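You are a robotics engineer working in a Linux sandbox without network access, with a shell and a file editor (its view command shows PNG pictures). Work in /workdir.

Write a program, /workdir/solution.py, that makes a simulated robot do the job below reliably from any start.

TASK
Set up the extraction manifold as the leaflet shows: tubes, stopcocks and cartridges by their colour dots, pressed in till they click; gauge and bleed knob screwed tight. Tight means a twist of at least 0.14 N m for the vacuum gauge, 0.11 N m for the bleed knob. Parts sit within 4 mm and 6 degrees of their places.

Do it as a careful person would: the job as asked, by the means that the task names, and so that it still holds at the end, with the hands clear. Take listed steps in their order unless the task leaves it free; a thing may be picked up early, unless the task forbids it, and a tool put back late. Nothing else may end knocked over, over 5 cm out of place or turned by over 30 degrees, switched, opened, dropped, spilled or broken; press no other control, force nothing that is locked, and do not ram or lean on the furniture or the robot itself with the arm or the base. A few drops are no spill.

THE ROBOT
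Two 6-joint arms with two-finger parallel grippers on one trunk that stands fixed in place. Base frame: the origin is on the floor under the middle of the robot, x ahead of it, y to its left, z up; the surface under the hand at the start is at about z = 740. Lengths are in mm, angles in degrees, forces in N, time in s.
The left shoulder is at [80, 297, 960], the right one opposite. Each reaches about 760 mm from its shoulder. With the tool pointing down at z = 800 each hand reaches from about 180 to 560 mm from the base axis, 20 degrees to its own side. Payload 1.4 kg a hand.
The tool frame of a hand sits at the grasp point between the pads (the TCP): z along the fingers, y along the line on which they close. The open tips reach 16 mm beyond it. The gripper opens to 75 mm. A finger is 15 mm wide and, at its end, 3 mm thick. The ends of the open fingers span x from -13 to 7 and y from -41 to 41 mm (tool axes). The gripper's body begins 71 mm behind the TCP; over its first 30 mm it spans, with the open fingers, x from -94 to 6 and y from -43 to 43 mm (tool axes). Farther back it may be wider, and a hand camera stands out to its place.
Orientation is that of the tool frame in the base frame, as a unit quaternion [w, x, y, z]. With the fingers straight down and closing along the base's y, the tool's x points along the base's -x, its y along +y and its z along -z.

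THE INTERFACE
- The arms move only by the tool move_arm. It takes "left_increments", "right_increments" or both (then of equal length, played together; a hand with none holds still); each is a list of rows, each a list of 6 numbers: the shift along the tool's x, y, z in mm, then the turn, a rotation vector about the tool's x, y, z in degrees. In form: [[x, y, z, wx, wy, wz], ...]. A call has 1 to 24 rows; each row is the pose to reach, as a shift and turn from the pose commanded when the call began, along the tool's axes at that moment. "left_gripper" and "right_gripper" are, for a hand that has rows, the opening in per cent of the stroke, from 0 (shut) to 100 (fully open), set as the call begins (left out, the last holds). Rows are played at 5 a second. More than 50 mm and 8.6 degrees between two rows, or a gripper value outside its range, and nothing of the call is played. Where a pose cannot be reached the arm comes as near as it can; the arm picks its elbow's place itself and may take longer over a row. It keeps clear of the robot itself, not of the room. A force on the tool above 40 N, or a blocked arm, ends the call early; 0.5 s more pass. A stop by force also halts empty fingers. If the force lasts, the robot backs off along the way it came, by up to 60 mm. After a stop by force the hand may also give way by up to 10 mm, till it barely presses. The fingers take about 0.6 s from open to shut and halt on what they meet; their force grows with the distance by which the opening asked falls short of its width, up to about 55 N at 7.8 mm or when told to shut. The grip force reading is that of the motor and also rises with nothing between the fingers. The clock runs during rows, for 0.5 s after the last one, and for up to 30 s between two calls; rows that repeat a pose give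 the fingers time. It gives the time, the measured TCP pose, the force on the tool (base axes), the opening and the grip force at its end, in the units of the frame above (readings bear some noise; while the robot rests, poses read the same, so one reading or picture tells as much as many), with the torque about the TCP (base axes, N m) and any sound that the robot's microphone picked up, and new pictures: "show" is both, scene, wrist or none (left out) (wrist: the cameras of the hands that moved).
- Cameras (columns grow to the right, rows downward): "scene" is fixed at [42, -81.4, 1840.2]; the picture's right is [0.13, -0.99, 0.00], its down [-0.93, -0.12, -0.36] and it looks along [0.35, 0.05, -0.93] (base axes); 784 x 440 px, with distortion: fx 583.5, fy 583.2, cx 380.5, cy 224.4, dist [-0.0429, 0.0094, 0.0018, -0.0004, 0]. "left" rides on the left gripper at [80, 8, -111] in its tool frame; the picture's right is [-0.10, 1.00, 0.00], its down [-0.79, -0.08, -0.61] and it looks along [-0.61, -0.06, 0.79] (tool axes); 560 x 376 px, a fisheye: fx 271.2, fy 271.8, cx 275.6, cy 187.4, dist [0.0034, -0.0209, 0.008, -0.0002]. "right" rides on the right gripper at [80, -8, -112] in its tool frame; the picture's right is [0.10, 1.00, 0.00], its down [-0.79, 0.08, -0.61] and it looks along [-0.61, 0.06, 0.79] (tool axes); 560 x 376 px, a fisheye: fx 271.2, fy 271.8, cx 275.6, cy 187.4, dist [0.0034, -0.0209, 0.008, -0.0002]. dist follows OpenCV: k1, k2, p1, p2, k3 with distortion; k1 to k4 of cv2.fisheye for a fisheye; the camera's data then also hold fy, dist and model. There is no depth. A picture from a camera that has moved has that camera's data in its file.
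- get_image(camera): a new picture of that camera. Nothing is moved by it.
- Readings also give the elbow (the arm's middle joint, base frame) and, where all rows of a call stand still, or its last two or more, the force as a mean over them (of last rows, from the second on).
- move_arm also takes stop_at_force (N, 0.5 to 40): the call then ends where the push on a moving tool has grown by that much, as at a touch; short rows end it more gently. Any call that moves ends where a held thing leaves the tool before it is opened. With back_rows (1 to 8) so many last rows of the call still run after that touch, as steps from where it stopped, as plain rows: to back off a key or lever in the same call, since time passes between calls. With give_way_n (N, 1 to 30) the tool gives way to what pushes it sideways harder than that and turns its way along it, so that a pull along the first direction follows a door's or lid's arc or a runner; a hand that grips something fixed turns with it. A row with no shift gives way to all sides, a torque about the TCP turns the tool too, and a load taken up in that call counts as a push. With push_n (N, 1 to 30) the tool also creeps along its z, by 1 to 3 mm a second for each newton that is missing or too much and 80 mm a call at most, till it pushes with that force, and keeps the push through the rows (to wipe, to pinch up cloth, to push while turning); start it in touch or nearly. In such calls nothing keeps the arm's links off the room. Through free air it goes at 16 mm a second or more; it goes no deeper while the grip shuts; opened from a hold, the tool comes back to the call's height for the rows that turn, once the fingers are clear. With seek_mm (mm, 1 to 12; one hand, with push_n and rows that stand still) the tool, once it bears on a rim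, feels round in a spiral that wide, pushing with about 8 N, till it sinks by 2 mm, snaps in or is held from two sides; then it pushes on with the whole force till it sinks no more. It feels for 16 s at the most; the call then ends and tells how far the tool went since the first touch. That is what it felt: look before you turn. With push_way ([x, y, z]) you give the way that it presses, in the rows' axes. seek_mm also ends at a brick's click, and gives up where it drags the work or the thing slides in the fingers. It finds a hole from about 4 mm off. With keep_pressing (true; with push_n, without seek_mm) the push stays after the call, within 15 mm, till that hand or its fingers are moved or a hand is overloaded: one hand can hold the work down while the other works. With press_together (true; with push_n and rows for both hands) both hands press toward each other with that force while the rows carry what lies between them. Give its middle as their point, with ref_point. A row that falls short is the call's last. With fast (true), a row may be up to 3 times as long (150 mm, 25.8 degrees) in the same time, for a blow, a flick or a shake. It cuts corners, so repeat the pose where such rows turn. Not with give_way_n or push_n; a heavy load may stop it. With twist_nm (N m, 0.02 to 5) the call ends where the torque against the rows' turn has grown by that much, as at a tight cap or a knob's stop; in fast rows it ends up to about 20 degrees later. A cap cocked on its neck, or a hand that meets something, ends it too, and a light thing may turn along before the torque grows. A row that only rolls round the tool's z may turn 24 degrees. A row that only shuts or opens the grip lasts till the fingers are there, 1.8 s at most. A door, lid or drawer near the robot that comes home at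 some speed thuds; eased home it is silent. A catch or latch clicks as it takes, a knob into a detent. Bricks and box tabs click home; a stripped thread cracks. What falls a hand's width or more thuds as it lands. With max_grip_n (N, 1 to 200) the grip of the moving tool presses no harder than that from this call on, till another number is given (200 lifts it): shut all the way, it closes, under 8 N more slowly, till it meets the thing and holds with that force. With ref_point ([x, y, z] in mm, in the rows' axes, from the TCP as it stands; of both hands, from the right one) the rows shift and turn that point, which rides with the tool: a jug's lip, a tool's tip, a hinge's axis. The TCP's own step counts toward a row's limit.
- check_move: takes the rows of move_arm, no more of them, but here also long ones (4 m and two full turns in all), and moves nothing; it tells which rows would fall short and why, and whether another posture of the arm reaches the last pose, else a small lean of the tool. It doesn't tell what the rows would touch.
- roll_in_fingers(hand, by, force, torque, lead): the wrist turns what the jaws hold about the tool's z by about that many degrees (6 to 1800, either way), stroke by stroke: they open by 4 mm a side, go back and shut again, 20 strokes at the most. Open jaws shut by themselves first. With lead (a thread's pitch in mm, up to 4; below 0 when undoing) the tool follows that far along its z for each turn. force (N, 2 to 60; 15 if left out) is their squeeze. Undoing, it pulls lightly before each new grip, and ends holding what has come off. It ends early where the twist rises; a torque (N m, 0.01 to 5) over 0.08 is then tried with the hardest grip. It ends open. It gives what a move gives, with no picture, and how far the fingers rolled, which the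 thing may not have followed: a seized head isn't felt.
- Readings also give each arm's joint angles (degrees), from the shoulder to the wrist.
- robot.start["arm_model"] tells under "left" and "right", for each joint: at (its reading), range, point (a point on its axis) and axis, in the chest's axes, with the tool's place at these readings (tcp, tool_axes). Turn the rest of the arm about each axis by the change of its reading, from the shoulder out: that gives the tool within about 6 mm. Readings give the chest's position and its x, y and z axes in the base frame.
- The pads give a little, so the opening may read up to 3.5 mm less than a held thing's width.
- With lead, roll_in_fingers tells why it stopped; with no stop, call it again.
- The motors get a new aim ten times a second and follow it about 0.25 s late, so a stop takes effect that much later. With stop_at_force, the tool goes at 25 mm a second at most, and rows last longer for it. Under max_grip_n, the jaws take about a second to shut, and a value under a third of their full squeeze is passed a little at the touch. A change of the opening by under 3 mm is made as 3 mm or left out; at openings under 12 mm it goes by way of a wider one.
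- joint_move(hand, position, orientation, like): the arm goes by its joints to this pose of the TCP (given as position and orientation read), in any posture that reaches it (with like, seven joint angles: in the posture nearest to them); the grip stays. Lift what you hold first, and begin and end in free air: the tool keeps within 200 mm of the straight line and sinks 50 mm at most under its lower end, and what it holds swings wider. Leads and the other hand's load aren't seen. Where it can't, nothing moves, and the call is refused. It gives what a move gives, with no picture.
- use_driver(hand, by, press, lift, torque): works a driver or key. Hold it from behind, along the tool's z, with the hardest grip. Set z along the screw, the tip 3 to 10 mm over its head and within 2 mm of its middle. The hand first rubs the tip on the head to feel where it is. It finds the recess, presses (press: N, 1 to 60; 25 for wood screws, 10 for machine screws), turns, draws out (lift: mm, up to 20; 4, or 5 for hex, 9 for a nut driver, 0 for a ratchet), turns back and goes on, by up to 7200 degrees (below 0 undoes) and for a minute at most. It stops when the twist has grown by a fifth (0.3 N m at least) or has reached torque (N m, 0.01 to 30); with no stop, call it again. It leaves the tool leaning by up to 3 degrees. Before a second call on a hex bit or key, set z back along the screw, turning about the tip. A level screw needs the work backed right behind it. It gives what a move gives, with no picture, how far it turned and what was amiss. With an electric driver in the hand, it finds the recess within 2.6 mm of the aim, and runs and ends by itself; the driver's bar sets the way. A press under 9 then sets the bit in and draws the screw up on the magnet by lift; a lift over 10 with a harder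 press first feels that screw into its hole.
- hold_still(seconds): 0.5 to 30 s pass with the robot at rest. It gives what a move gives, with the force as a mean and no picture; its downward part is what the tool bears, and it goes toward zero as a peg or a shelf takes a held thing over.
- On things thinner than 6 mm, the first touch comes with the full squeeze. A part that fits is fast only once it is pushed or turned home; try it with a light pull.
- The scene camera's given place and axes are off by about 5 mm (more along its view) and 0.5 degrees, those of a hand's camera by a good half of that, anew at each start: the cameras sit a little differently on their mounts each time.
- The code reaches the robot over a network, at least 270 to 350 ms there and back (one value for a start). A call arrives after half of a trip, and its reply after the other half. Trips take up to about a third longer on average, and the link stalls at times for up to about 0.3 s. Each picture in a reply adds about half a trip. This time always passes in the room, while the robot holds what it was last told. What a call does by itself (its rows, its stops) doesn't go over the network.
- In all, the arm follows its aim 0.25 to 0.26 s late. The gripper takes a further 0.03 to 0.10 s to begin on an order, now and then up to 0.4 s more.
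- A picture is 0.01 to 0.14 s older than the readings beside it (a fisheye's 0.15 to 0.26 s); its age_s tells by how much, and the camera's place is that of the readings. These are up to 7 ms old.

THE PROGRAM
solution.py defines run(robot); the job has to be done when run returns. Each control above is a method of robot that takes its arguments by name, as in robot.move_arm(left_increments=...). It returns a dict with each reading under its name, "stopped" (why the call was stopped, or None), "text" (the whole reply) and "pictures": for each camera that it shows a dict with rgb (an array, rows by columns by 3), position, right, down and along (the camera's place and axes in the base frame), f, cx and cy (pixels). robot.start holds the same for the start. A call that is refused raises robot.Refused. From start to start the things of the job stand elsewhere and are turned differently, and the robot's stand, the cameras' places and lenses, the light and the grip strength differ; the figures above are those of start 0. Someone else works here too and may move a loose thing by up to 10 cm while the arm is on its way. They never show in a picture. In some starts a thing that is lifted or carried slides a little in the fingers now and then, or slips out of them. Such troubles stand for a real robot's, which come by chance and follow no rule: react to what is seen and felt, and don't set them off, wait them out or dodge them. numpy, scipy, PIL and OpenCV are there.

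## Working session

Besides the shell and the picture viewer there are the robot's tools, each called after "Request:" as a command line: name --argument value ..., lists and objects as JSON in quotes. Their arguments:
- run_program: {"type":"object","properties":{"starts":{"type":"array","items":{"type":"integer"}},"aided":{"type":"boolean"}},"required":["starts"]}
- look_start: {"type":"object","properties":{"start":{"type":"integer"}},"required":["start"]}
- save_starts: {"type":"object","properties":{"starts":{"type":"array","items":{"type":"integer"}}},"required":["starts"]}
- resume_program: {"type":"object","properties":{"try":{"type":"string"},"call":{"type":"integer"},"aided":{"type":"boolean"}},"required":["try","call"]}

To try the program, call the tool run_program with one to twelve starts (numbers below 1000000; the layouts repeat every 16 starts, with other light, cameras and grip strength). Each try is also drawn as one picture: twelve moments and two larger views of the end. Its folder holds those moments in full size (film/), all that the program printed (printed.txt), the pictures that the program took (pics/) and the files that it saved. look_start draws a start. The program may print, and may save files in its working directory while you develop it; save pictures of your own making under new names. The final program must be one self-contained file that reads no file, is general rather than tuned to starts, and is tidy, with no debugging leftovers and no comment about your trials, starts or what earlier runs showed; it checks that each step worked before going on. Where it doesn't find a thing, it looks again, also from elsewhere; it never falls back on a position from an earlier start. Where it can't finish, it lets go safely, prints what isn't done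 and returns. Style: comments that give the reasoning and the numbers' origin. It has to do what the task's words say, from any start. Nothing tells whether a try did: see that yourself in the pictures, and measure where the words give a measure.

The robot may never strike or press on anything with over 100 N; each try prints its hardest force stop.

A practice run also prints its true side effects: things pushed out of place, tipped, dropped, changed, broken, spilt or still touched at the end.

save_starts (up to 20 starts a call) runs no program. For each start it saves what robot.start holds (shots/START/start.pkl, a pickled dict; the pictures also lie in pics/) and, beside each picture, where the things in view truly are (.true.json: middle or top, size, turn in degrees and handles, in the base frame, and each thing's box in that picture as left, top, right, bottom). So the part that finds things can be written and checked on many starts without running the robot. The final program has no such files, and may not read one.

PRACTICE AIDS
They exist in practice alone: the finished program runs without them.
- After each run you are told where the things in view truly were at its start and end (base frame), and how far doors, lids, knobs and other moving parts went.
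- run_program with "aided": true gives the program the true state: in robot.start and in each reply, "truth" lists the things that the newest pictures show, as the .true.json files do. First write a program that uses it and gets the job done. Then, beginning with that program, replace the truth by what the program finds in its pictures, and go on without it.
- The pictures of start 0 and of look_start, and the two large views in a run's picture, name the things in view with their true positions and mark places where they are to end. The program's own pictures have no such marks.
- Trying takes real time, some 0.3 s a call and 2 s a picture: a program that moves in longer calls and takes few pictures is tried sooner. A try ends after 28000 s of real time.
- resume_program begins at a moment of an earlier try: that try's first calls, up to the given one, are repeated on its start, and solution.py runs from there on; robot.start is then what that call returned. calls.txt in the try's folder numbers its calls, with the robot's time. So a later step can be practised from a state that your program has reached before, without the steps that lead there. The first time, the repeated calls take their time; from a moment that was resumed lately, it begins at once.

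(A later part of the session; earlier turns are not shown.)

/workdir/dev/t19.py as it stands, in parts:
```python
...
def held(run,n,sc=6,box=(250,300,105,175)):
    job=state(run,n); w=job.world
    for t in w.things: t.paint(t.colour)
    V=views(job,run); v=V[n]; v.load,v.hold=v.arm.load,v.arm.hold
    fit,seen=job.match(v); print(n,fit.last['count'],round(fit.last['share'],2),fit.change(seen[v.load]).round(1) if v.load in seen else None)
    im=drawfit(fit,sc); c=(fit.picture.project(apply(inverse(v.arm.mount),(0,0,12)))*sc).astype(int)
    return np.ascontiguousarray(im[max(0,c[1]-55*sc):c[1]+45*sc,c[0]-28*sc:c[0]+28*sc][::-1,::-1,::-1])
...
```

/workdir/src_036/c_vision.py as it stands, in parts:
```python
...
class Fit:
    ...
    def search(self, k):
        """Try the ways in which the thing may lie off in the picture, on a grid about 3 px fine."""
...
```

```bash
cd /workdir/dev; cat > t111.py <<'E'
# cartridges: grip, gap, held matches, tries
import glob,re,sys
for f in sorted(sum([glob.glob(f'/workdir/runs/{r}*/trace.txt') for r in sys.argv[1:]],[])):
    L=open(f).read().split('\n'); cur=None
    for l in L:
        m=re.search(r'>> seize (\w+ cartridge)@(\w+).*?\] (\w+) (lean.*)',l)
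        if m: cur=dict(k=l.split()[0],name=m.group(1),src=m.group(2),hand=m.group(3),g=m.group(4),gap=None,looks=0,miss=0,dst=None,held=[]); continue
        if not cur: continue
        if 'max_grip_n' in l and cur['gap'] is None: cur['gap']=re.search(r'gap ([\d.]+)',l).group(1)
        m=re.search(r'>> put (.*?)@(\w+)',l)
        if m: cur['dst']=m.group(2)
        elif cur['dst'] and '] look' in l:
            cur['looks']+=1; cur['miss']+='HELD?' in l
            m=re.search(r'(?i)held.*',l)
            if m and not cur['held']: cur['held'].append(m.group(0)[:70])
        elif '>> release' in l or 'TROUBLE' in l:
            if cur['src']!='tray' or cur['looks']>2 or cur['miss'] or float(cur['gap'] or 0)>16.2: print(f.split('/')[3],cur['k'],cur['src'],'>',cur['dst'],cur['hand'],cur['g'],'gap',cur['gap'],'looks',cur['looks'],'miss',cur['miss'],cur['held'],'T' if 'TROUBLE' in l else '')
            cur=None
E
python t111.py 026 027 034 036 | cut -c1-190
```

```text
026_start48 [352 bench > tray left lean65 tilt0 h58 gap 19.2 looks 3 miss 0 ['HELD [ 0.1 -0.1 -0.9 -0.1 -0.9 -0. ] 34 0.67'] T
026_start48 [591 tray > lid left lean50 tilt0 h45 gap 17.3 looks 2 miss 1 ['HELD [-0.2  0.2 -1.1  0.4  0.2 -0. ] 22 0.44'] 
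026_start48 [623 tray > lid left lean45 tilt0 h45 gap 18.5 looks 2 miss 0 ['HELD [-0.  -0.4  0.6 -0.4 -0.9  0. ] 33 0.66'] 
026_start48 [656 tray > lid left lean40 tilt0 h45 gap 18.0 looks 2 miss 0 ['HELD [-0.5 -0.  -0.3  0.4 -1.2  0. ] 34 0.68'] 
026_start48 [686 tray > lid left lean35 tilt0 h45 gap 17.0 looks 2 miss 0 ['HELD [-0.1  0.1  0.4  0.5 -1.3 -0. ] 44 0.9'] 
026_start48 [716 tray > lid left lean35 tilt0 h45 gap 17.5 looks 2 miss 0 ['HELD [-0.6 -0.1 -0.  -0.1 -1.5 -0. ] 30 0.65'] 
026_start49 [400 bench > tray left lean50 tilt0 h58 gap 19.6 looks 2 miss 0 ['HELD [-0.4 -0.3 -0.1 -0.4  0.6 -0. ] 37 0.69'] 
026_start51 [391 bench > tray left lean-55 tilt0 h45 gap 14.2 looks 2 miss 0 ['HELD [-0.  -0.3 -0.2 -0.6  0.5  0. ] 26 0.9'] 
026_start51 [636 tray > lid left lean60 tilt0 h45 gap 16.9 looks 2 miss 0 ['HELD [ 0.4 -0.7  0.2 -1.5 -0.9  0. ] 28 0.57'] 
026_start51 [669 tray > lid left lean55 tilt0 h45 gap 18.1 looks 2 miss 0 ['HELD [ 1.  -0.8 -0.9 -2.  -1.3  0. ] 24 0.51'] 
026_start51 [700 tray > lid left lean50 tilt0 h45 gap 18.6 looks 2 miss 0 ['HELD [ 0.2 -0.5 -0.2 -0.8 -0.8  0. ] 32 0.63'] 
026_start51 [731 tray > lid left lean45 tilt0 h45 gap 18.4 looks 2 miss 0 ['HELD [-0.7 -0.8 -1.6 -0.6 -0.6  0. ] 37 0.73'] 
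026_start51 [762 tray > lid left lean40 tilt0 h45 gap 17.7 looks 2 miss 0 ['HELD [ 0.  -0.3 -0.7 -0.2 -0.4  0. ] 36 0.72'] 
026_start52 [390 bench > bench left lean135 tilt0 h68 gap 19.9 looks 2 miss 0 ['HELD [-0.6 -0.   0.1 -0.2  1.8  0. ] 14 0.52'] 
026_start52 [413 bench > tray left lean60 tilt0 h45 gap 17.6 looks 3 miss 0 ['HELD [0.1 0.1 0.  0.1 0.6 0. ] 20 0.4'] T
026_start52 [459 bench > tray right lean65 tilt0 h58 gap 18.3 looks 2 miss 0 ['HELD [ 0.1 -0.3 -0.1 -0.2 -1.7 -0. ] 30 0.59'] 
026_start52 [724 tray > lid left lean40 tilt0 h45 gap 17.9 looks 2 miss 0 ['HELD [-0.1 -0.1 -0.4  0.1 -1.5  0. ] 37 0.74'] 
026_start52 [754 tray > lid left lean40 tilt0 h45 gap 17.9 looks 2 miss 0 ['HELD [-0.2  0.5 -0.1  1.1 -0.9 -0. ] 42 0.84'] 
026_start52 [785 tray > lid left lean35 tilt0 h45 gap 17.9 looks 2 miss 0 ['HELD [-0.8 -0.4 -0.4 -0.9 -1.6  0. ] 44 0.88'] 
026_start52 [817 tray > lid left lean35 tilt0 h45 gap 17.6 looks 2 miss 0 ['HELD [-0.2 -0.8  0.5 -1.5 -0.9 -0. ] 34 0.74'] 
026_start52 [845 tray > lid left lean35 tilt0 h45 gap 17.9 looks 2 miss 0 ['HELD [-0.5 -0.  -0.3  0.6 -1.2 -0. ] 40 0.82'] 
026_start53 [445 bench > bench left lean110 tilt13 h68 gap 19.5 looks 2 miss 0 ['HELD [-0.2 -0.8  0.3  1.5  0.6 -0.2] 37 0.79'] 
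026_start53 [468 bench > tray left lean70 tilt0 h68 gap 18.3 looks 2 miss 0 ['HELD [ 0.5  0.2 -0.   0.1 -1.8  0. ] 45 0.88'] 
026_start53 [678 tray > lid left lean40 tilt0 h45 gap 16.8 looks 2 miss 0 ['HELD [ 0.4 -0.2  0.6 -0.1 -1.6  0. ] 29 0.6'] 
026_start53 [709 tray > lid left lean35 tilt0 h45 gap 17.8 looks 2 miss 0 ['HELD [-0.4 -0.1 -0.4 -0.5 -0.8  0. ] 35 0.67'] 
026_start53 [738 tray > lid left lean35 tilt0 h45 gap 17.8 looks 2 miss 0 ['HELD [-0.5  0.2 -0.3  0.4 -1.1  0. ] 31 0.62'] 
026_start53 [769 tray > lid left lean35 tilt0 h45 gap 17.1 looks 2 miss 0 ['HELD [-0.3 -0.6 -0.1 -1.2 -1.2  0. ] 37 0.77'] 
026_start53 [800 tray > lid left lean35 tilt0 h45 gap 16.7 looks 2 miss 0 ['HELD [ 0.4 -0.4  0.5 -0.6 -1.1  0. ] 34 0.71'] 
026_start54 [372 bench > tray left lean65 tilt0 h58 gap 19.5 looks 2 miss 0 ['HELD [ 0.3 -0.1 -0.  -0.7 -0.5 -0. ] 30 0.57'] 
026_start54 [603 tray > lid left lean60 tilt0 h45 gap 18.6 looks 2 miss 0 ['HELD [ 1.3  0.1 -0.7 -0.2  0.2 -0. ] 33 0.63'] 
026_start54 [637 tray > lid right lean60 tilt0 h45 gap 17.3 looks 2 miss 0 ['HELD [-0.2  0.3  0.2  0.6 -0.3 -0. ] 24 0.49'] 
026_start54 [671 tray > lid left lean55 tilt0 h45 gap 18.2 looks 2 miss 0 ['HELD [ 0.7 -0.5 -0.   0.  -0.7  0. ] 29 0.58'] 
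026_start54 [705 tray > lid left lean45 tilt0 h45 gap 17.9 looks 2 miss 0 ['HELD [-0.2 -0.4  0.1  0.1 -1.4  0. ] 48 0.91'] 
026_start54 [732 tray > lid left lean45 tilt0 h45 gap 17.4 looks 2 miss 0 ['HELD [-0.1 -0.5 -0.3 -0.7 -1.1  0. ] 40 0.82'] 
026_start56 [396 bench > tray left lean-55 tilt0 h45 gap 14.6 looks 2 miss 0 ['HELD [ 0.1 -0.2 -0.2 -0.4  0.1  0. ] 26 0.87'] 
026_start56 [624 tray > lid left lean70 tilt0 h70 gap 19.4 looks 2 miss 0 ['HELD [ 0.1  0.1  0.1  0.2 -1.1 -0. ] 46 0.96'] 
026_start56 [658 tray > lid right lean60 tilt0 h45 gap 17.7 looks 2 miss 1 ['HELD?'] 
026_start56 [692 tray > lid left lean60 tilt0 h45 gap 18.4 looks 2 miss 0 ['HELD [ 0.   0.4  0.2  1.1 -1.1 -0. ] 29 0.6'] 
026_start56 [726 tray > lid left lean55 tilt0 h45 gap 17.3 looks 2 miss 0 ['HELD [ 0.2  0.3 -0.7  0.5 -0.5 -0. ] 38 0.76'] 
026_start56 [755 tray > lid left lean50 tilt0 h45 gap 18.4 looks 2 miss 0 ['HELD [-0.2 -0.1 -0.4  0.3 -0.2  0. ] 26 0.55'] 
026_start58 [357 bench > tray left lean-60 tilt0 h68 gap 19.5 looks 2 miss 0 ['HELD [-0.   0.1 -0.1  0.6  1.1 -0. ] 26 0.76'] 
026_start58 [582 tray > lid left lean55 tilt0 h45 gap 18.2 looks 2 miss 0 ['HELD [ 1.1  0.2 -0.1  0.7 -0.7 -0. ] 29 0.57'] 
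026_start58 [613 tray > lid left lean50 tilt0 h45 gap 17.4 looks 2 miss 0 ['HELD [-0.4 -0.7 -0.7 -0.9 -2.6  0. ] 35 0.73'] 
026_start58 [643 tray > lid left lean45 tilt0 h45 gap 18.2 looks 2 miss 0 ['HELD [ 0.1 -0.2  0.4  0.1  0.1  0. ] 26 0.52'] 
026_start58 [674 tray > lid left lean55 tilt0 h45 gap 18.2 looks 2 miss 0 ['HELD [-0.7 -0.1 -0.3  0.2  1.6 -0. ] 24 0.5'] 
026_start58 [703 tray > lid left lean55 tilt0 h45 gap 18.5 looks 2 miss 0 ['HELD [-0.1 -0.1  0.3  0.1  0.1  0. ] 32 0.63'] 
026_start60 [371 bench > tray left lean-55 tilt0 h45 gap 14.3 looks 2 miss 0 ['HELD [ 0.3 -0.2 -0.1 -0.  -0.1  0. ] 20 0.69'] 
026_start60 [614 tray > lid left lean55 tilt0 h45 gap 18.7 looks 2 miss 0 ['HELD [ 0.1 -0.8  0.4 -1.8 -1.3  0. ] 28 0.56'] 
026_start60 [647 tray > lid left lean50 tilt0 h45 gap 18.0 looks 2 miss 0 ['HELD [-0.  -0.5  0.3 -1.1 -0.6  0. ] 22 0.47'] 
026_start60 [681 tray > lid left lean45 tilt0 h45 gap 18.4 looks 2 miss 0 ['HELD [-0.3 -0.4  0.1 -1.1 -1.2  0. ] 35 0.66'] 
026_start60 [709 tray > lid left lean40 tilt0 h45 gap 18.0 looks 2 miss 0 ['HELD [-0.3 -0.4 -0.5 -0.5 -0.6  0. ] 42 0.84'] 
026_start60 [740 tray > lid left lean35 tilt0 h45 gap 17.7 looks 2 miss 0 ['HELD [-0.1 -0.6  0.3 -0.8 -0.9  0. ] 35 0.73'] 
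026_start61 [397 bench > None left lean85 tilt0 h45 gap None looks 0 miss 0 [] T
026_start61 [403 bench > bench left lean95 tilt0 h45 gap 14.0 looks 2 miss 0 ['HELD [ 0.2 -0.2 -0.  -0.4  0.3 -0. ] 35 0.9'] 
026_start61 [419 bench > tray left lean65 tilt0 h58 gap 18.6 looks 2 miss 0 ['HELD [ 0.4  0.  -0.2  0.1 -1.1 -0. ] 29 0.57'] 
026_start61 [634 tray > lid left lean30 tilt0 h45 gap 18.1 looks 2 miss 0 ['HELD [ 0.9  0.5  0.3  0.6  2.9 -0. ] 38 0.78'] 
026_start61 [665 tray > lid left lean35 tilt0 h45 gap 17.8 looks 2 miss 0 ['HELD [ 0.   0.4 -0.1  1.1 -1.2 -0. ] 39 0.8'] 
026_start61 [697 tray > lid left lean35 tilt0 h45 gap 17.8 looks 3 miss 0 ['HELD [-0.3 -0.3 -0.2 -0.7 -2.  -0. ] 38 0.73'] 
026_start61 [745 tray > lid left lean35 tilt0 h45 gap 18.1 looks 2 miss 0 ['HELD [-0.1 -0.1 -0.1 -0.4 -1.3  0. ] 41 0.79'] 
026_start61 [775 tray > lid left lean35 tilt0 h45 gap 17.3 looks 2 miss 0 ['HELD [-0.6 -0.4 -0.5 -0.6 -0.9  0. ] 39 0.8'] 
026_start62 [339 bench > bench left lean-90 tilt0 h45 gap 14.6 looks 2 miss 0 ['HELD [ 0.1 -0.4  0.1 -0.5  0.7  0. ] 43 0.93'] 
026_start62 [355 bench > tray left lean50 tilt0 h45 gap 17.5 looks 3 miss 0 ['HELD [  2.6  -0.2 -10.6  -0.3  -7.9  -0. ] 32 0.62'] 
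026_start62 [605 tray > lid left lean50 tilt0 h45 gap 17.3 looks 2 miss 0 ['HELD [-0.1 -0.4 -0.6 -0.5  0.8  0. ] 28 0.58'] 
026_start62 [636 tray > lid left lean45 tilt0 h45 gap 18.2 looks 2 miss 0 ['HELD [-0.5 -0.8  0.1 -0.5  0.1  0. ] 26 0.53'] 
026_start62 [666 tray > lid left lean45 tilt0 h45 gap 18.2 looks 2 miss 0 ['HELD [ 0.1 -0.3  0.4 -0.1 -0.4  0. ] 28 0.56'] 
026_start62 [699 tray > lid left lean45 tilt0 h45 gap 17.1 looks 2 miss 0 ['HELD [-0.7 -0.3 -0.8  0.1 -0.6  0. ] 26 0.58'] 
026_start62 [730 tray > lid left lean35 tilt0 h45 gap 17.7 looks 2 miss 0 ['HELD [-0.9 -0.7 -0.7 -0.7 -1.1 -0. ] 31 0.67'] 
027_start64 [384 bench > tray left lean65 tilt0 h58 gap 19.2 looks 2 miss 0 ['HELD [ 0.3  0.1 -0.2 -0.2 -1.   0. ] 37 0.71'] 
027_start64 [612 tray > lid left lean50 tilt0 h45 gap 17.3 looks 2 miss 0 ['HELD [ 0.3 -0.1 -0.1  0.4 -0.1  0. ] 26 0.52'] 
027_start64 [641 tray > lid left lean45 tilt0 h45 gap 18.2 looks 2 miss 0 ['HELD [ 0.3 -0.3  0.7  0.  -0.6  0. ] 26 0.52'] 
027_start64 [674 tray > lid left lean40 tilt0 h45 gap 18.2 looks 2 miss 0 ['HELD [-0.6  0.2 -0.6  0.1  2.4 -0. ] 26 0.49'] 
027_start64 [707 tray > lid left lean35 tilt0 h45 gap 17.1 looks 2 miss 0 ['HELD [-0.4  0.3  0.1  0.1 -1.9 -0. ] 43 0.88'] 
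027_start64 [735 tray > lid left lean35 tilt0 h45 gap 17.6 looks 2 miss 0 ['HELD [-0.6 -0.5 -0.3 -1.4 -1.6  0. ] 37 0.74'] 
027_start65 [490 bench > tray left lean50 tilt0 h58 gap 19.5 looks 2 miss 0 ['HELD [-0.7 -0.2 -0.2 -0.3  2.1 -0. ] 41 0.79'] 
027_start65 [750 tray > lid left lean40 tilt0 h45 gap 17.3 looks 2 miss 0 ['HELD [-0.   0.3  0.6  0.8  3.4 -0. ] 29 0.62'] 
027_start65 [809 tray > lid left lean30 tilt0 h45 gap 17.4 looks 2 miss 0 ['HELD [ 0.8  0.   0.5  0.6 -1.5 -0. ] 34 0.72'] 
027_start65 [840 tray > lid left lean30 tilt0 h45 gap 16.3 looks 2 miss 0 ['HELD [-0.3 -0.   0.2  0.3 -0.5 -0. ] 38 0.81'] 
027_start65 [870 tray > lid left lean25 tilt0 h45 gap 17.3 looks 2 miss 0 ['HELD [ 0.2 -0.   0.6  0.5 -0.6 -0. ] 40 0.85'] 
027_start66 [351 bench > tray left lean70 tilt0 h68 gap 19.5 looks 2 miss 0 ['HELD [ 0.1 -0.  -0.1  0.2 -1.1 -0. ] 43 0.84'] 
027_start66 [592 tray > lid left lean50 tilt0 h45 gap 18.2 looks 2 miss 0 ['HELD [ 0.1 -0.2  0.3  0.1 -0.7  0. ] 35 0.7'] 
027_start66 [622 tray > lid left lean45 tilt0 h45 gap 18.2 looks 2 miss 0 ['HELD [ 0.4 -0.4  0.3 -0.1 -1.4  0. ] 24 0.47'] 
027_start66 [653 tray > lid left lean45 tilt0 h45 gap 18.2 looks 2 miss 0 ['HELD [ 0.1 -0.3  0.1  0.3 -1.8  0. ] 24 0.48'] 
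027_start66 [686 tray > lid left lean40 tilt0 h45 gap 17.8 looks 2 miss 0 ['HELD [-1.1 -0.6 -1.1 -1.  -0.7  0. ] 37 0.76'] 
027_start66 [719 tray > lid left lean40 tilt0 h45 gap 17.5 looks 2 miss 0 ['HELD [ 0.7  0.   0.1  0.6 -0.8  0. ] 41 0.84'] 
027_start67 [452 bench > tray left lean-55 tilt0 h45 gap 14.6 looks 2 miss 0 ['HELD [-0.1 -0.2 -0.3 -0.3 -0.1  0. ] 30 0.94'] 
027_start67 [776 tray > lid left lean55 tilt0 h45 gap 17.3 looks 2 miss 0 ['HELD [ 0.1 -0.4 -1.2 -0.7 -1.5  0. ] 31 0.62'] 
027_start67 [806 tray > lid left lean50 tilt0 h45 gap 18.4 looks 2 miss 0 ['HELD [-0.  -0.3 -0.4  0.1 -1.9  0. ] 25 0.48'] 
027_start67 [839 tray > lid left lean45 tilt0 h45 gap 18.4 looks 2 miss 0 ['HELD [-0.8 -0.5 -1.1 -0.9 -1.1  0. ] 32 0.6'] 
027_start67 [869 tray > lid left lean45 tilt0 h45 gap 18.4 looks 2 miss 0 ['HELD [-1.3 -0.9 -1.2  0.3 -1.1  0. ] 37 0.7'] 
027_start67 [900 tray > lid left lean40 tilt0 h45 gap 17.9 looks 2 miss 0 ['HELD [-0.  -0.8 -0.7 -0.5 -0.9  0.1] 47 0.9'] 
027_start68 [359 bench > bench left lean135 tilt0 h68 gap 19.8 looks 2 miss 0 ['HELD [-0.4  0.2  0.1  0.2  3.1  0. ] 17 0.61'] 
027_start68 [381 bench > tray left lean60 tilt0 h45 gap 17.1 looks 2 miss 0 ['HELD [ 0.8 -0.1 -0.1 -0.3 -0.3 -0. ] 26 0.53'] 
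027_start68 [650 tray > lid left lean40 tilt0 h45 gap 17.1 looks 2 miss 0 ['HELD [-0.3 -0.3 -0.  -0.3  2.9  0. ] 29 0.59'] 
027_start68 [680 tray > lid left lean40 tilt0 h45 gap 18.3 looks 2 miss 0 ['HELD [ 0.6  0.5 -0.4  0.8 -0.4 -0. ] 37 0.71'] 
027_start68 [710 tray > lid left lean35 tilt0 h45 gap 18.0 looks 2 miss 0 ['HELD [-0.5 -0.5 -0.2 -1.  -1.1  0. ] 36 0.69'] 
027_start68 [737 tray > lid left lean35 tilt0 h45 gap 17.7 looks 2 miss 0 ['HELD [-0.5 -0.1 -0.5  0.  -1.4  0. ] 38 0.83'] 
027_start68 [765 tray > lid left lean35 tilt0 h45 gap 18.3 looks 2 miss 0 ['HELD [-0.3  0.5 -0.2  0.8 -1.2  0. ] 41 0.79'] 
027_start70 [378 bench > None left lean65 tilt0 h58 gap None looks 0 miss 0 [] T
027_start70 [386 bench > tray left lean70 tilt0 h68 gap 19.2 looks 2 miss 0 ['HELD [ 0.5 -0.1 -0.3  0.7 -0.7 -0. ] 33 0.66'] 
027_start70 [625 tray > lid left lean60 tilt0 h45 gap 17.6 looks 2 miss 0 ['HELD [-0.6 -0.4  0.5 -0.8  0.3  0. ] 21 0.45'] 
027_start70 [658 tray > lid left lean55 tilt0 h45 gap 18.3 looks 2 miss 0 ['HELD [ 0.5  0.3 -0.9  0.3 -0.4 -0. ] 27 0.57'] 
027_start70 [689 tray > lid left lean55 tilt0 h45 gap 18.1 looks 2 miss 0 ['HELD [-0.  -0.2 -0.4 -0.5 -0.7  0. ] 30 0.64'] 
027_start70 [721 tray > lid left lean45 tilt0 h45 gap 18.0 looks 2 miss 0 ['HELD [-0.7 -0.5 -0.5 -0.2 -1.7  0. ] 45 0.92'] 
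027_start70 [749 tray > lid left lean45 tilt0 h45 gap 17.5 looks 2 miss 0 ['HELD [-0.1 -0.3 -0.6  0.4 -2.1  0. ] 40 0.83'] 
027_start71 [654 tray > lid left lean45 tilt0 h45 gap 18.1 looks 2 miss 0 ['HELD [ 0.1  0.   0.5  0.2 -0.1  0. ] 32 0.65'] 
027_start71 [682 tray > lid right lean15 tilt0 h45 gap 17.3 looks 2 miss 0 ['HELD [ 1.2 -0.1  0.4 -0.4 -2.2 -0. ] 34 0.79'] 
027_start71 [717 tray > lid left lean35 tilt0 h45 gap 17.8 looks 2 miss 0 ['HELD [ 0.7  0.6  0.5  1.2 -0.8 -0. ] 26 0.55'] 
027_start71 [749 tray > lid right lean20 tilt0 h45 gap 17.3 looks 2 miss 0 ['HELD [-1.2  0.6 -0.4  0.6 -0.4 -0. ] 35 0.97'] 
027_start71 [783 tray > lid left lean35 tilt0 h45 gap 16.5 looks 2 miss 0 ['HELD [ 0.1 -0.  -0.1  1.  -0.7 -0. ] 32 0.68'] 
027_start72 [442 bench > tray left lean-55 tilt0 h45 gap 14.8 looks 2 miss 0 ['HELD [ 0.3 -0.  -0.3 -0.2  0.2 -0. ] 24 0.75'] 
027_start72 [662 tray > lid left lean70 tilt0 h70 gap 19.5 looks 2 miss 0 ['HELD [ 0.4  0.   0.3  0.3 -0.7 -0. ] 37 0.76'] 
027_start72 [694 tray > lid right lean60 tilt0 h45 gap 18.7 looks 2 miss 0 ['HELD [ 0.5 -0.2 -0.5 -0.6 -1.1  0. ] 41 0.8'] 
027_start72 [729 tray > lid left lean60 tilt0 h45 gap 18.5 looks 2 miss 0 ['HELD [ 1.4  0.1  0.4  0.3 -1.   0. ] 27 0.54'] 
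027_start72 [763 tray > lid left lean55 tilt0 h45 gap 17.4 looks 2 miss 0 ['HELD [-0.1 -0.3 -0.1 -0.6 -1.   0. ] 37 0.74'] 
027_start72 [790 tray > lid left lean50 tilt0 h45 gap 17.9 looks 2 miss 0 ['HELD [-0.4  0.7 -0.2  1.2 -0.6 -0. ] 38 0.76'] 
027_start73 [287 bench > tray left lean60 tilt0 h45 gap 14.8 looks 2 miss 1 ['HELD?'] 
027_start73 [534 tray > lid right lean50 tilt0 h45 gap 18.4 looks 2 miss 0 ['HELD [ 0.  -0.6 -0.7 -0.7  1.5  0.1] 24 0.46'] 
027_start73 [565 tray > lid left lean55 tilt0 h45 gap 18.4 looks 2 miss 0 ['HELD [ 0.1  0.1  0.7  1.1 -0.6 -0. ] 33 0.69'] 
027_start73 [600 tray > lid left lean50 tilt0 h45 gap 18.0 looks 2 miss 0 ['HELD [-0.  -0.3 -0.1 -0.4 -0.4 -0. ] 29 0.62'] 
027_start73 [630 tray > lid left lean40 tilt0 h45 gap 16.9 looks 2 miss 0 ['HELD [-0.  -0.2 -0.1  0.6 -0.9 -0. ] 26 0.53'] 
027_start73 [662 tray > lid left lean40 tilt0 h45 gap 17.6 looks 2 miss 0 ['HELD [-0.4 -0.5  0.6 -0.5 -1.3  0. ] 40 0.85'] 
027_start75 [381 bench > bench left lean-90 tilt0 h45 gap 13.7 looks 2 miss 0 ['HELD [ 0.2  0.  -0.1  0.1  0.6 -0. ] 42 0.93'] 
< truncated lines 123-151 >
... 0.3  0.4  0.4  0.1  0. ] 37 0.86'] 
034_start103 [789 tray > lid right lean25 tilt0 h45 gap 17.7 looks 2 miss 0 ['HELD [-0.   0.3  0.4  0.1 -0.4 -0. ] 33 0.89'] 
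034_start103 [820 tray > lid right lean20 tilt0 h45 gap 17.3 looks 2 miss 0 ['HELD [ 1.2  0.4  1.3  0.1  0.7 -0. ] 33 0.89'] 
034_start103 [848 tray > lid left lean35 tilt0 h45 gap 17.7 looks 2 miss 0 ['HELD [-0.4  0.2 -0.3  0.8 -0.6  0. ] 39 0.78'] 
034_start104 [414 bench > tray left lean-55 tilt0 h45 gap 14.4 looks 2 miss 0 ['HELD [ 0.  -0.2 -0.2 -0.1 -0.   0. ] 26 0.87'] 
034_start104 [636 tray > lid left lean70 tilt0 h70 gap 19.4 looks 2 miss 0 ['HELD [ 0.1  0.   0.3 -0.3 -1.1  0. ] 45 0.92'] 
034_start104 [670 tray > lid right lean60 tilt0 h45 gap 18.6 looks 2 miss 0 ['HELD [-0.2 -0.1 -1.1 -0.4 -0.3 -0. ] 32 0.64'] 
034_start104 [707 tray > lid left lean60 tilt0 h45 gap 17.5 looks 2 miss 0 ['HELD [ 0.4 -0.4  0.4 -0.3 -0.7  0. ] 32 0.67'] 
034_start104 [741 tray > lid left lean55 tilt0 h45 gap 17.5 looks 2 miss 0 ['HELD [ 0.8 -0.5  0.5 -0.2 -0.3  0. ] 32 0.65'] 
034_start104 [772 tray > lid left lean50 tilt0 h45 gap 18.2 looks 2 miss 0 ['HELD [ 0.4 -0.1  0.3 -0.2 -1.3  0. ] 33 0.67'] 
034_start105 [332 bench > tray left lean60 tilt0 h45 gap 18.9 looks 2 miss 0 ['HELD [ 0.1 -0.1  0.3 -0.2 -1.3 -0. ] 23 0.45'] 
034_start105 [673 tray > lid left lean60 tilt0 h45 gap 18.5 looks 2 miss 0 ['HELD [ 1.2  0.4 -0.6  0.8 -0.3 -0. ] 29 0.58'] 
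034_start105 [700 tray > lid left lean55 tilt0 h45 gap 18.1 looks 2 miss 0 ['HELD [ 0.2  0.1 -0.2  0.5 -1.9 -0. ] 34 0.71'] 
034_start105 [731 tray > lid left lean50 tilt0 h45 gap 18.1 looks 2 miss 0 ['HELD [ 0.1  0.4 -0.2  0.9 -1.4 -0. ] 29 0.6'] 
034_start105 [761 tray > lid left lean40 tilt0 h45 gap 16.6 looks 2 miss 0 ['HELD [ 0.3  0.3  0.4  0.1  0.2 -0. ] 35 0.74'] 
034_start105 [788 tray > lid left lean45 tilt0 h45 gap 17.8 looks 2 miss 0 ['HELD [ 0.   0.4  0.3  0.5 -1.8 -0. ] 37 0.76'] 
034_start106 [360 bench > tray left lean-65 tilt0 h68 gap 19.8 looks 2 miss 0 ['HELD [ 0.2 -0.2 -0.   0.2 -2.   0. ] 26 0.65'] 
034_start106 [598 tray > lid left lean55 tilt0 h45 gap 18.2 looks 2 miss 0 ['HELD [ 1.3  0.4  0.3  0.6 -2.1 -0. ] 28 0.56'] 
034_start106 [628 tray > lid left lean50 tilt0 h45 gap 17.5 looks 2 miss 0 ['HELD [ 0.2  0.1  1.   0.5 -0.6 -0. ] 25 0.56'] 
034_start106 [661 tray > lid left lean55 tilt0 h45 gap 18.5 looks 2 miss 0 ['HELD [ 0.1  0.3  0.8  0.  -0.1 -0. ] 24 0.48'] 
034_start106 [690 tray > lid left lean55 tilt0 h45 gap 18.2 looks 2 miss 0 ['HELD [-0.4 -0.2  1.3 -0.1  0.1 -0. ] 35 0.73'] 
034_start106 [722 tray > lid left lean55 tilt0 h45 gap 18.5 looks 2 miss 0 ['HELD [-0.   0.7  1.1  1.  -0.9 -0. ] 37 0.74'] 
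034_start109 [337 bench > tray left lean75 tilt13 h68 gap 19.4 looks 2 miss 0 ['HELD [ 0.3 -0.8 -1.   0.5 -1.1 -0.1] 43 0.88'] 
034_start109 [557 tray > lid left lean25 tilt0 h45 gap 17.7 looks 2 miss 0 ['HELD [-0.5 -0.7 -0.2 -1.  -1.1  0. ] 36 0.73'] 
034_start109 [587 tray > lid left lean35 tilt0 h45 gap 18.0 looks 2 miss 0 ['HELD [-0.1  0.1 -0.6  0.7 -1.3 -0. ] 42 0.82'] 
034_start109 [616 tray > lid left lean35 tilt0 h45 gap 18.0 looks 2 miss 0 ['HELD [ 0.1 -0.4  0.6 -0.7 -1.2  0. ] 39 0.78'] 
034_start109 [648 tray > lid left lean35 tilt0 h45 gap 18.0 looks 2 miss 0 ['HELD [-0.2 -0.5 -0.2 -1.3 -1.6  0. ] 40 0.78'] 
034_start109 [677 tray > lid left lean25 tilt0 h45 gap 17.3 looks 2 miss 0 ['HELD [-0.5 -0.6 -0.2 -0.5 -0.9  0. ] 41 0.85'] 
034_start110 [356 bench > bench left lean-90 tilt0 h45 gap 14.8 looks 2 miss 0 ['HELD [ 0.2 -0.3 -0.1 -0.6  0.8  0. ] 41 0.91'] 
034_start110 [374 bench > tray left lean50 tilt0 h45 gap 17.6 looks 2 miss 0 ['HELD [ 0.2  0.2 -0.1  0.4 -0.9  0. ] 24 0.49'] 
034_start110 [624 tray > lid left lean50 tilt0 h45 gap 17.2 looks 2 miss 0 ['HELD [-0.   0.1 -0.5  0.7 -1.9 -0. ] 33 0.69'] 
034_start110 [656 tray > lid left lean45 tilt0 h45 gap 18.3 looks 2 miss 0 ['HELD [-0.2 -0.8  0.2 -1.2  0.5  0. ] 28 0.55'] 
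034_start110 [688 tray > lid left lean45 tilt0 h45 gap 18.3 looks 2 miss 0 ['HELD [-0.1 -0.3 -0.4 -0.2 -1.2  0. ] 35 0.7'] 
034_start110 [718 tray > lid left lean45 tilt0 h45 gap 17.2 looks 2 miss 0 ['HELD [ 0.1 -0.3 -0.2 -0.1 -1.4  0. ] 32 0.65'] 
034_start110 [746 tray > lid left lean35 tilt0 h45 gap 17.6 looks 2 miss 0 ['HELD [-0.5  0.  -0.4 -0.  -1.1 -0. ] 33 0.72'] 
034_start111 [617 bench > tray left lean-55 tilt0 h45 gap 14.8 looks 2 miss 0 ['HELD [-0.7 -0.3 -0.  -0.2 -0.5  0. ] 27 0.9'] 
034_start111 [856 tray > lid right lean30 tilt0 h45 gap 17.4 looks 2 miss 0 ['HELD [ 2.2 -0.2  3.2 -0.7  0.6  0. ] 30 0.6'] 
034_start111 [887 tray > lid right lean15 tilt0 h45 gap 17.4 looks 2 miss 0 ['HELD [ 0.3  0.2  0.5 -0.1 -0.7 -0. ] 33 0.77'] 
034_start111 [918 tray > lid right lean15 tilt0 h45 gap 17.4 looks 2 miss 0 ['HELD [ 0.2  0.2  0.4 -0.2 -0.7 -0. ] 30 0.79'] 
034_start111 [948 tray > lid right lean15 tilt0 h45 gap 17.4 looks 2 miss 0 ['HELD [ 0.8  0.1  0.2 -0.3 -2.6  0. ] 37 0.86'] 
034_start111 [977 tray > lid left lean35 tilt0 h45 gap 17.8 looks 2 miss 0 ['HELD [ 0.3 -0.1  0.3  0.2 -0.8 -0. ] 38 0.76'] 
034_start97 [560 bench > tray left lean50 tilt0 h58 gap 19.6 looks 2 miss 0 ['HELD [-0.5  0.2 -0.7  0.8 -1.3  0. ] 26 0.49'] 
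034_start97 [818 tray > lid left lean40 tilt0 h45 gap 17.4 looks 2 miss 0 ['HELD [-0.8 -0.2 -0.5 -0.9 -3.2  0. ] 27 0.56'] 
034_start97 [850 tray > lid right lean20 tilt0 h45 gap 16.3 looks 2 miss 0 ['HELD [-1.   0.7 -0.3  0.3 -0.1 -0. ] 30 0.86'] 
034_start97 [886 tray > lid left lean30 tilt0 h45 gap 17.2 looks 2 miss 0 ['HELD [-0.2  0.1  0.5  0.6 -1.2  0. ] 35 0.76'] 
034_start97 [917 tray > lid left lean30 tilt0 h45 gap 16.3 looks 2 miss 0 ['HELD [-0.2 -0.6  0.1 -0.8 -0.4  0. ] 34 0.72'] 
034_start97 [944 tray > lid left lean25 tilt0 h45 gap 17.1 looks 2 miss 0 ['HELD [-0.4 -0.4  0.5  0.4  0.7  0. ] 36 0.8'] 
034_start98 [375 bench > tray left lean70 tilt0 h68 gap 19.8 looks 5 miss 0 ['HELD [ 0.3 -0.  -0.3  0.9 -0.5  0. ] 37 0.71'] T
034_start98 [610 tray > lid left lean50 tilt0 h45 gap 18.1 looks 2 miss 0 ['HELD [ 0.5 -0.1  0.4 -0.1 -0.1  0. ] 33 0.65'] 
034_start98 [640 tray > lid left lean45 tilt0 h45 gap 18.2 looks 2 miss 0 ['HELD [ 1.   0.5  0.3  0.6 -0.3 -0. ] 34 0.65'] 
034_start98 [668 tray > lid left lean45 tilt0 h45 gap 18.2 looks 2 miss 0 ['HELD [ 0.5 -0.4  0.3 -0.7 -0.4  0. ] 33 0.62'] 
034_start98 [697 tray > lid left lean40 tilt0 h45 gap 17.9 looks 2 miss 0 ['HELD [-0.6 -0.6  0.1 -1.  -1.1  0. ] 40 0.77'] 
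034_start98 [728 tray > lid left lean40 tilt0 h45 gap 17.3 looks 2 miss 0 ['HELD [ 0.   0.1  0.5  0.1 -0.8 -0. ] 32 0.65'] 
036_start102 [419 bench > tray left lean65 tilt0 h58 gap 19.5 looks 2 miss 0 ['HELD [-0.5 -0.6 -0.2 -1.5 -0.1 -0.1] 33 0.65'] 
036_start102 [663 tray > lid left lean60 tilt0 h45 gap 18.5 looks 2 miss 0 ['HELD [ 0.5  0.  -0.1 -0.3 -1.1 -0. ] 27 0.54'] 
036_start102 [700 tray > lid left lean55 tilt0 h45 gap 18.2 looks 2 miss 0 ['HELD [ 0.3 -0.4  1.1 -1.7 -0.8  0. ] 31 0.67'] 
036_start102 [731 tray > lid left lean55 tilt0 h45 gap 18.2 looks 2 miss 0 ['HELD [ 3.4 -0.1 -0.6  0.1  1.6  0. ] 27 0.56'] 
036_start102 [761 tray > lid left lean45 tilt0 h45 gap 18.2 looks 2 miss 0 ['HELD [ 0.1 -0.2 -0.1 -0.2 -1.5  0. ] 40 0.77'] 
036_start102 [791 tray > lid left lean45 tilt0 h45 gap 17.5 looks 2 miss 0 ['HELD [ 0.  -0.5  0.6 -0.6 -1.1  0. ] 39 0.8'] 
036_start107 [334 bench > bench left lean-90 tilt0 h45 gap 13.6 looks 2 miss 0 ['HELD [ 0.3 -0.1 -0.2 -0.1  0.7  0. ] 41 0.95'] 
036_start107 [354 bench > tray left lean55 tilt0 h45 gap 17.4 looks 2 miss 0 ['HELD [-0.2  0.3  0.2  0.6  1.8  0. ] 26 0.53'] 
036_start107 [624 tray > lid left lean55 tilt0 h45 gap 17.2 looks 2 miss 0 ['HELD [ 0.2  0.3 -0.4  0.7 -0.4 -0. ] 25 0.53'] 
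036_start107 [655 tray > lid left lean50 tilt0 h45 gap 18.0 looks 2 miss 0 ['HELD [ 0.3 -0.5  0.9 -0.7 -0.2  0. ] 31 0.69'] 
036_start107 [685 tray > lid left lean45 tilt0 h45 gap 18.2 looks 2 miss 0 ['HELD [ 0.1 -0.2  0.2 -0.2 -0.6  0. ] 26 0.52'] 
036_start107 [714 tray > lid left lean45 tilt0 h45 gap 18.0 looks 2 miss 0 ['HELD [-0.  -0.6 -0.1 -0.6 -1.1  0. ] 34 0.69'] 
036_start107 [742 tray > lid left lean55 tilt0 h45 gap 18.0 looks 3 miss 0 ['HELD [-0.2 -0.5  1.  -0.3 -0.2  0. ] 34 0.69'] 
036_start108 [373 bench > tray left lean-55 tilt0 h45 gap 14.3 looks 2 miss 0 ['HELD [-0.8 -0.3  0.3 -0.1 -0.5  0. ] 27 0.82'] 
036_start108 [621 tray > lid left lean55 tilt0 h45 gap 18.6 looks 2 miss 0 ['HELD [ 0.4  0.3  0.1  0.8 -1.  -0. ] 26 0.5'] 
036_start108 [657 tray > lid left lean50 tilt0 h45 gap 18.2 looks 2 miss 0 ['HELD [ 0.4  0.1  0.   0.2 -0.7 -0. ] 37 0.74'] 
036_start108 [688 tray > lid left lean45 tilt0 h45 gap 18.4 looks 2 miss 0 ['HELD [-0.4 -0.5 -0.7 -0.7 -0.5  0. ] 29 0.56'] 
036_start108 [720 tray > lid left lean40 tilt0 h45 gap 18.2 looks 2 miss 0 ['HELD [-0.6  0.3 -0.1  1.3 -1.  -0. ] 39 0.74'] 
036_start108 [750 tray > lid left lean35 tilt0 h45 gap 17.9 looks 2 miss 0 ['HELD [-0.2 -0.5  0.3 -0.9 -0.7  0. ] 43 0.81'] 
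036_start115 [385 bench > tray left lean-55 tilt0 h45 gap 14.6 looks 2 miss 0 ['HELD [-0.6 -0.2  0.1 -0.3 -0.3  0. ] 25 0.83'] 
036_start115 [620 tray > lid left lean60 tilt0 h45 gap 17.3 looks 2 miss 0 ['HELD [ 1.   0.4 -0.8  0.4 -0.2 -0. ] 27 0.59'] 
036_start115 [651 tray > lid left lean55 tilt0 h45 gap 18.2 looks 2 miss 0 ['HELD [-0.1 -0.2 -0.1 -0.2  0.2  0. ] 27 0.56'] 
036_start115 [683 tray > lid left lean50 tilt0 h45 gap 18.5 looks 2 miss 0 ['HELD [-0.2 -0.6 -0.4 -0.8 -0.6  0. ] 33 0.66'] 
036_start115 [712 tray > lid left lean45 tilt0 h45 gap 18.2 looks 2 miss 0 ['HELD [-0.5 -0.7 -0.5 -1.1 -0.6  0. ] 38 0.78'] 
036_start115 [742 tray > lid left lean40 tilt0 h45 gap 17.8 looks 2 miss 0 ['HELD [ 0.1 -0.6 -0.5 -1.  -0.7  0.1] 44 0.9'] 
036_start116 [366 bench > None left lean135 tilt0 h58 gap None looks 0 miss 0 [] T
036_start116 [374 bench > bench left lean135 tilt0 h58 gap 14.8 looks 2 miss 0 ['HELD [ 0.2  0.  -0.1 -0.3 -0.1 -0. ] 17 0.77'] 
036_start116 [393 bench > tray left lean60 tilt0 h45 gap 17.5 looks 2 miss 0 ['HELD [ 1.   0.3 -0.6  0.6 -1.2  0. ] 26 0.52'] 
036_start116 [678 tray > lid left lean40 tilt0 h45 gap 16.7 looks 2 miss 0 ['HELD [-0.5 -0.3 -0.5 -0.4 -1.4  0. ] 27 0.56'] 
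036_start116 [710 tray > lid left lean40 tilt0 h45 gap 18.2 looks 2 miss 0 ['HELD [-0.1  0.3 -0.   0.4 -1.4 -0. ] 35 0.66'] 
036_start116 [741 tray > lid left lean45 tilt0 h45 gap 18.2 looks 2 miss 0 ['HELD [-0.1  0.  -0.4  0.7 -1.6 -0. ] 31 0.61'] 
036_start116 [770 tray > lid left lean35 tilt0 h45 gap 17.6 looks 2 miss 0 ['HELD [-0.2 -0.3 -0.2 -0.7 -0.7  0. ] 39 0.83'] 
036_start116 [799 tray > lid left lean35 tilt0 h45 gap 18.0 looks 2 miss 0 ['HELD [ 0.3 -0.5  0.  -0.8 -0.7  0. ] 46 0.9'] 
036_start120 [364 bench > tray left lean-55 tilt0 h45 gap 14.6 looks 2 miss 0 ['HELD [ 0.9 -0.1 -0.3 -0.5  0.5  0. ] 24 0.77'] 
036_start120 [577 tray > lid left lean70 tilt0 h70 gap 19.4 looks 2 miss 0 ['HELD [ 0.   0.1  0.2 -0.4 -1.2  0. ] 44 0.92'] 
036_start120 [608 tray > lid right lean60 tilt0 h45 gap 18.5 looks 2 miss 0 ['HELD [-0.3  0.3 -0.2  0.5 -0.7 -0. ] 33 0.65'] 
036_start120 [643 tray > lid left lean60 tilt0 h45 gap 18.4 looks 2 miss 0 ['HELD [-0.1  0.2 -0.1  0.6 -0.7 -0. ] 31 0.63'] 
036_start120 [678 tray > lid left lean55 tilt0 h45 gap 17.3 looks 2 miss 0 ['HELD [ 0.  -0.8 -0.2 -1.1 -0.6  0. ] 35 0.7'] 
036_start120 [705 tray > lid left lean50 tilt0 h45 gap 18.2 looks 2 miss 0 ['HELD [ 0.2  0.2  0.1  0.7 -1.1 -0. ] 30 0.64'] 
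036_start121 [329 bench > tray left lean60 tilt0 h45 gap 18.9 looks 2 miss 0 ['HELD [ 0.1  0.7  0.3  1.2 -0.7  0.1] 23 0.46'] 
036_start121 [577 tray > lid right lean50 tilt0 h45 gap 17.1 looks 2 miss 0 ['HELD [ 0.1 -0.5  0.8 -1.4 -0.7  0. ] 27 0.57'] 
036_start121 [613 tray > lid left lean55 tilt0 h45 gap 18.3 looks 2 miss 0 ['HELD [ 1.   0.3 -0.8  1.1 -1.  -0. ] 29 0.6'] 
036_start121 [647 tray > lid left lean50 tilt0 h45 gap 18.0 looks 2 miss 0 ['HELD [ 0.1 -0.5  0.4 -0.9 -1.3  0. ] 35 0.74'] 
036_start121 [676 tray > lid left lean40 tilt0 h45 gap 16.7 looks 2 miss 0 ['HELD [ 0.5  0.1 -0.6  0.4 -0.3 -0. ] 40 0.89'] 
036_start121 [706 tray > lid left lean40 tilt0 h45 gap 17.7 looks 2 miss 0 ['HELD [ 0.6  0.3 -0.1  0.9 -0.3 -0. ] 36 0.78'] 
036_start122 [349 bench > tray left lean-65 tilt0 h68 gap 19.7 looks 2 miss 0 ['HELD [ 0.3 -0.  -0.   0.7 -1.4  0. ] 26 0.67'] 
036_start122 [568 tray > lid left lean55 tilt0 h45 gap 17.9 looks 2 miss 0 ['HELD [-0.5  0.4  0.8  1.2  0.5 -0. ] 31 0.61'] 
036_start122 [600 tray > lid left lean50 tilt0 h45 gap 17.8 looks 2 miss 0 ['HELD [ 0.5  0.   0.9 -0.3 -0.3 -0. ] 22 0.43'] 
036_start122 [631 tray > lid left lean55 tilt0 h45 gap 18.4 looks 2 miss 0 ['HELD [-0.2 -0.2  0.6 -0.4  0.4  0. ] 33 0.65'] 
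036_start122 [664 tray > lid left lean55 tilt0 h45 gap 18.2 looks 2 miss 0 ['HELD [-0.3  0.6  0.3  0.8  1.1 -0. ] 32 0.65'] 
036_start122 [695 tray > lid left lean55 tilt0 h45 gap 18.4 looks 2 miss 0 ['HELD [-0.  -0.6  2.1 -0.3 -0.   0. ] 38 0.73'] 
036_start126 [322 bench > bench left lean-90 tilt0 h45 gap 14.6 looks 2 miss 0 ['HELD [ 0.3 -0.2 -0.2 -0.   1.   0. ] 42 0.91'] 
036_start126 [338 bench > tray left lean50 tilt0 h45 gap 17.4 looks 11 miss 11 ['HELD?'] T
036_start131 [393 bench > tray left lean-55 tilt0 h45 gap 14.2 looks 2 miss 0 ['HELD [-0.7 -0.3 -0.2 -0.4  0.5  0. ] 25 0.86'] 
036_start131 [625 tray > lid left lean60 tilt0 h45 gap 17.3 looks 2 miss 0 ['HELD [ 0.3 -0.9 -1.  -1.7 -0.8  0. ] 26 0.52'] 
036_start131 [655 tray > lid left lean50 tilt0 h45 gap 18.6 looks 2 miss 0 ['HELD [ 0.  -0.2  0.2 -0.6 -0.7  0. ] 28 0.55'] 
036_start131 [684 tray > lid left lean50 tilt0 h45 gap 18.6 looks 2 miss 0 ['HELD [ 0.5 -0.5 -0.1 -0.5 -2.1  0. ] 32 0.63'] 
036_start131 [712 tray > lid left lean45 tilt0 h45 gap 18.4 looks 2 miss 0 ['HELD [ 0.2  0.2 -0.7  0.3 -1.1 -0. ] 37 0.7'] 
036_start131 [742 tray > lid left lean45 tilt0 h45 gap 17.9 looks 2 miss 0 ['HELD [ 0.   0.1  0.   0.6 -0.8  0. ] 31 0.62'] 
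036_start136 [365 bench > tray left lean-55 tilt0 h45 gap 14.7 looks 2 miss 0 ['HELD [ 0.3 -0.2 -0.2 -0.2 -0.1  0. ] 21 0.7'] 
036_start136 [579 tray > lid left lean70 tilt0 h70 gap 19.2 looks 11 miss 5 ['HELD [-0.2  0.  -0.2 -0.8 -0.8  0. ] 43 0.9'] T
036_start136 [725 tray > lid right lean65 tilt0 h58 gap 19.5 looks 11 miss 11 ['HELD?'] T
036_start96 [345 bench > tray left lean70 tilt0 h68 gap 19.7 looks 2 miss 0 ['HELD [ 0.   0.  -0.2  0.3 -0.7 -0. ] 44 0.86'] 
036_start96 [669 tray > lid left lean50 tilt0 h45 gap 18.5 looks 2 miss 0 ['HELD [-0.1 -0.6 -0.1 -1.  -1.2  0.1] 33 0.65'] 
036_start96 [700 tray > lid left lean45 tilt0 h45 gap 18.5 looks 2 miss 0 ['HELD [-0.2  0.2 -0.2  1.   0.1 -0. ] 31 0.62'] 
036_start96 [731 tray > lid left lean40 tilt0 h45 gap 18.0 looks 2 miss 0 ['HELD [-0.2  0.4 -0.2  0.9 -0.8 -0. ] 33 0.66'] 
036_start96 [763 tray > lid left lean35 tilt0 h45 gap 16.8 looks 2 miss 0 ['HELD [ 0.4  0.4  0.7  0.7 -0.9 -0. ] 31 0.74'] 
036_start96 [793 tray > lid left lean35 tilt0 h45 gap 17.8 looks 2 miss 0 ['HELD [-0.1 -0.5  0.1 -0.9 -1.4 -0. ] 36 0.77'] 
```

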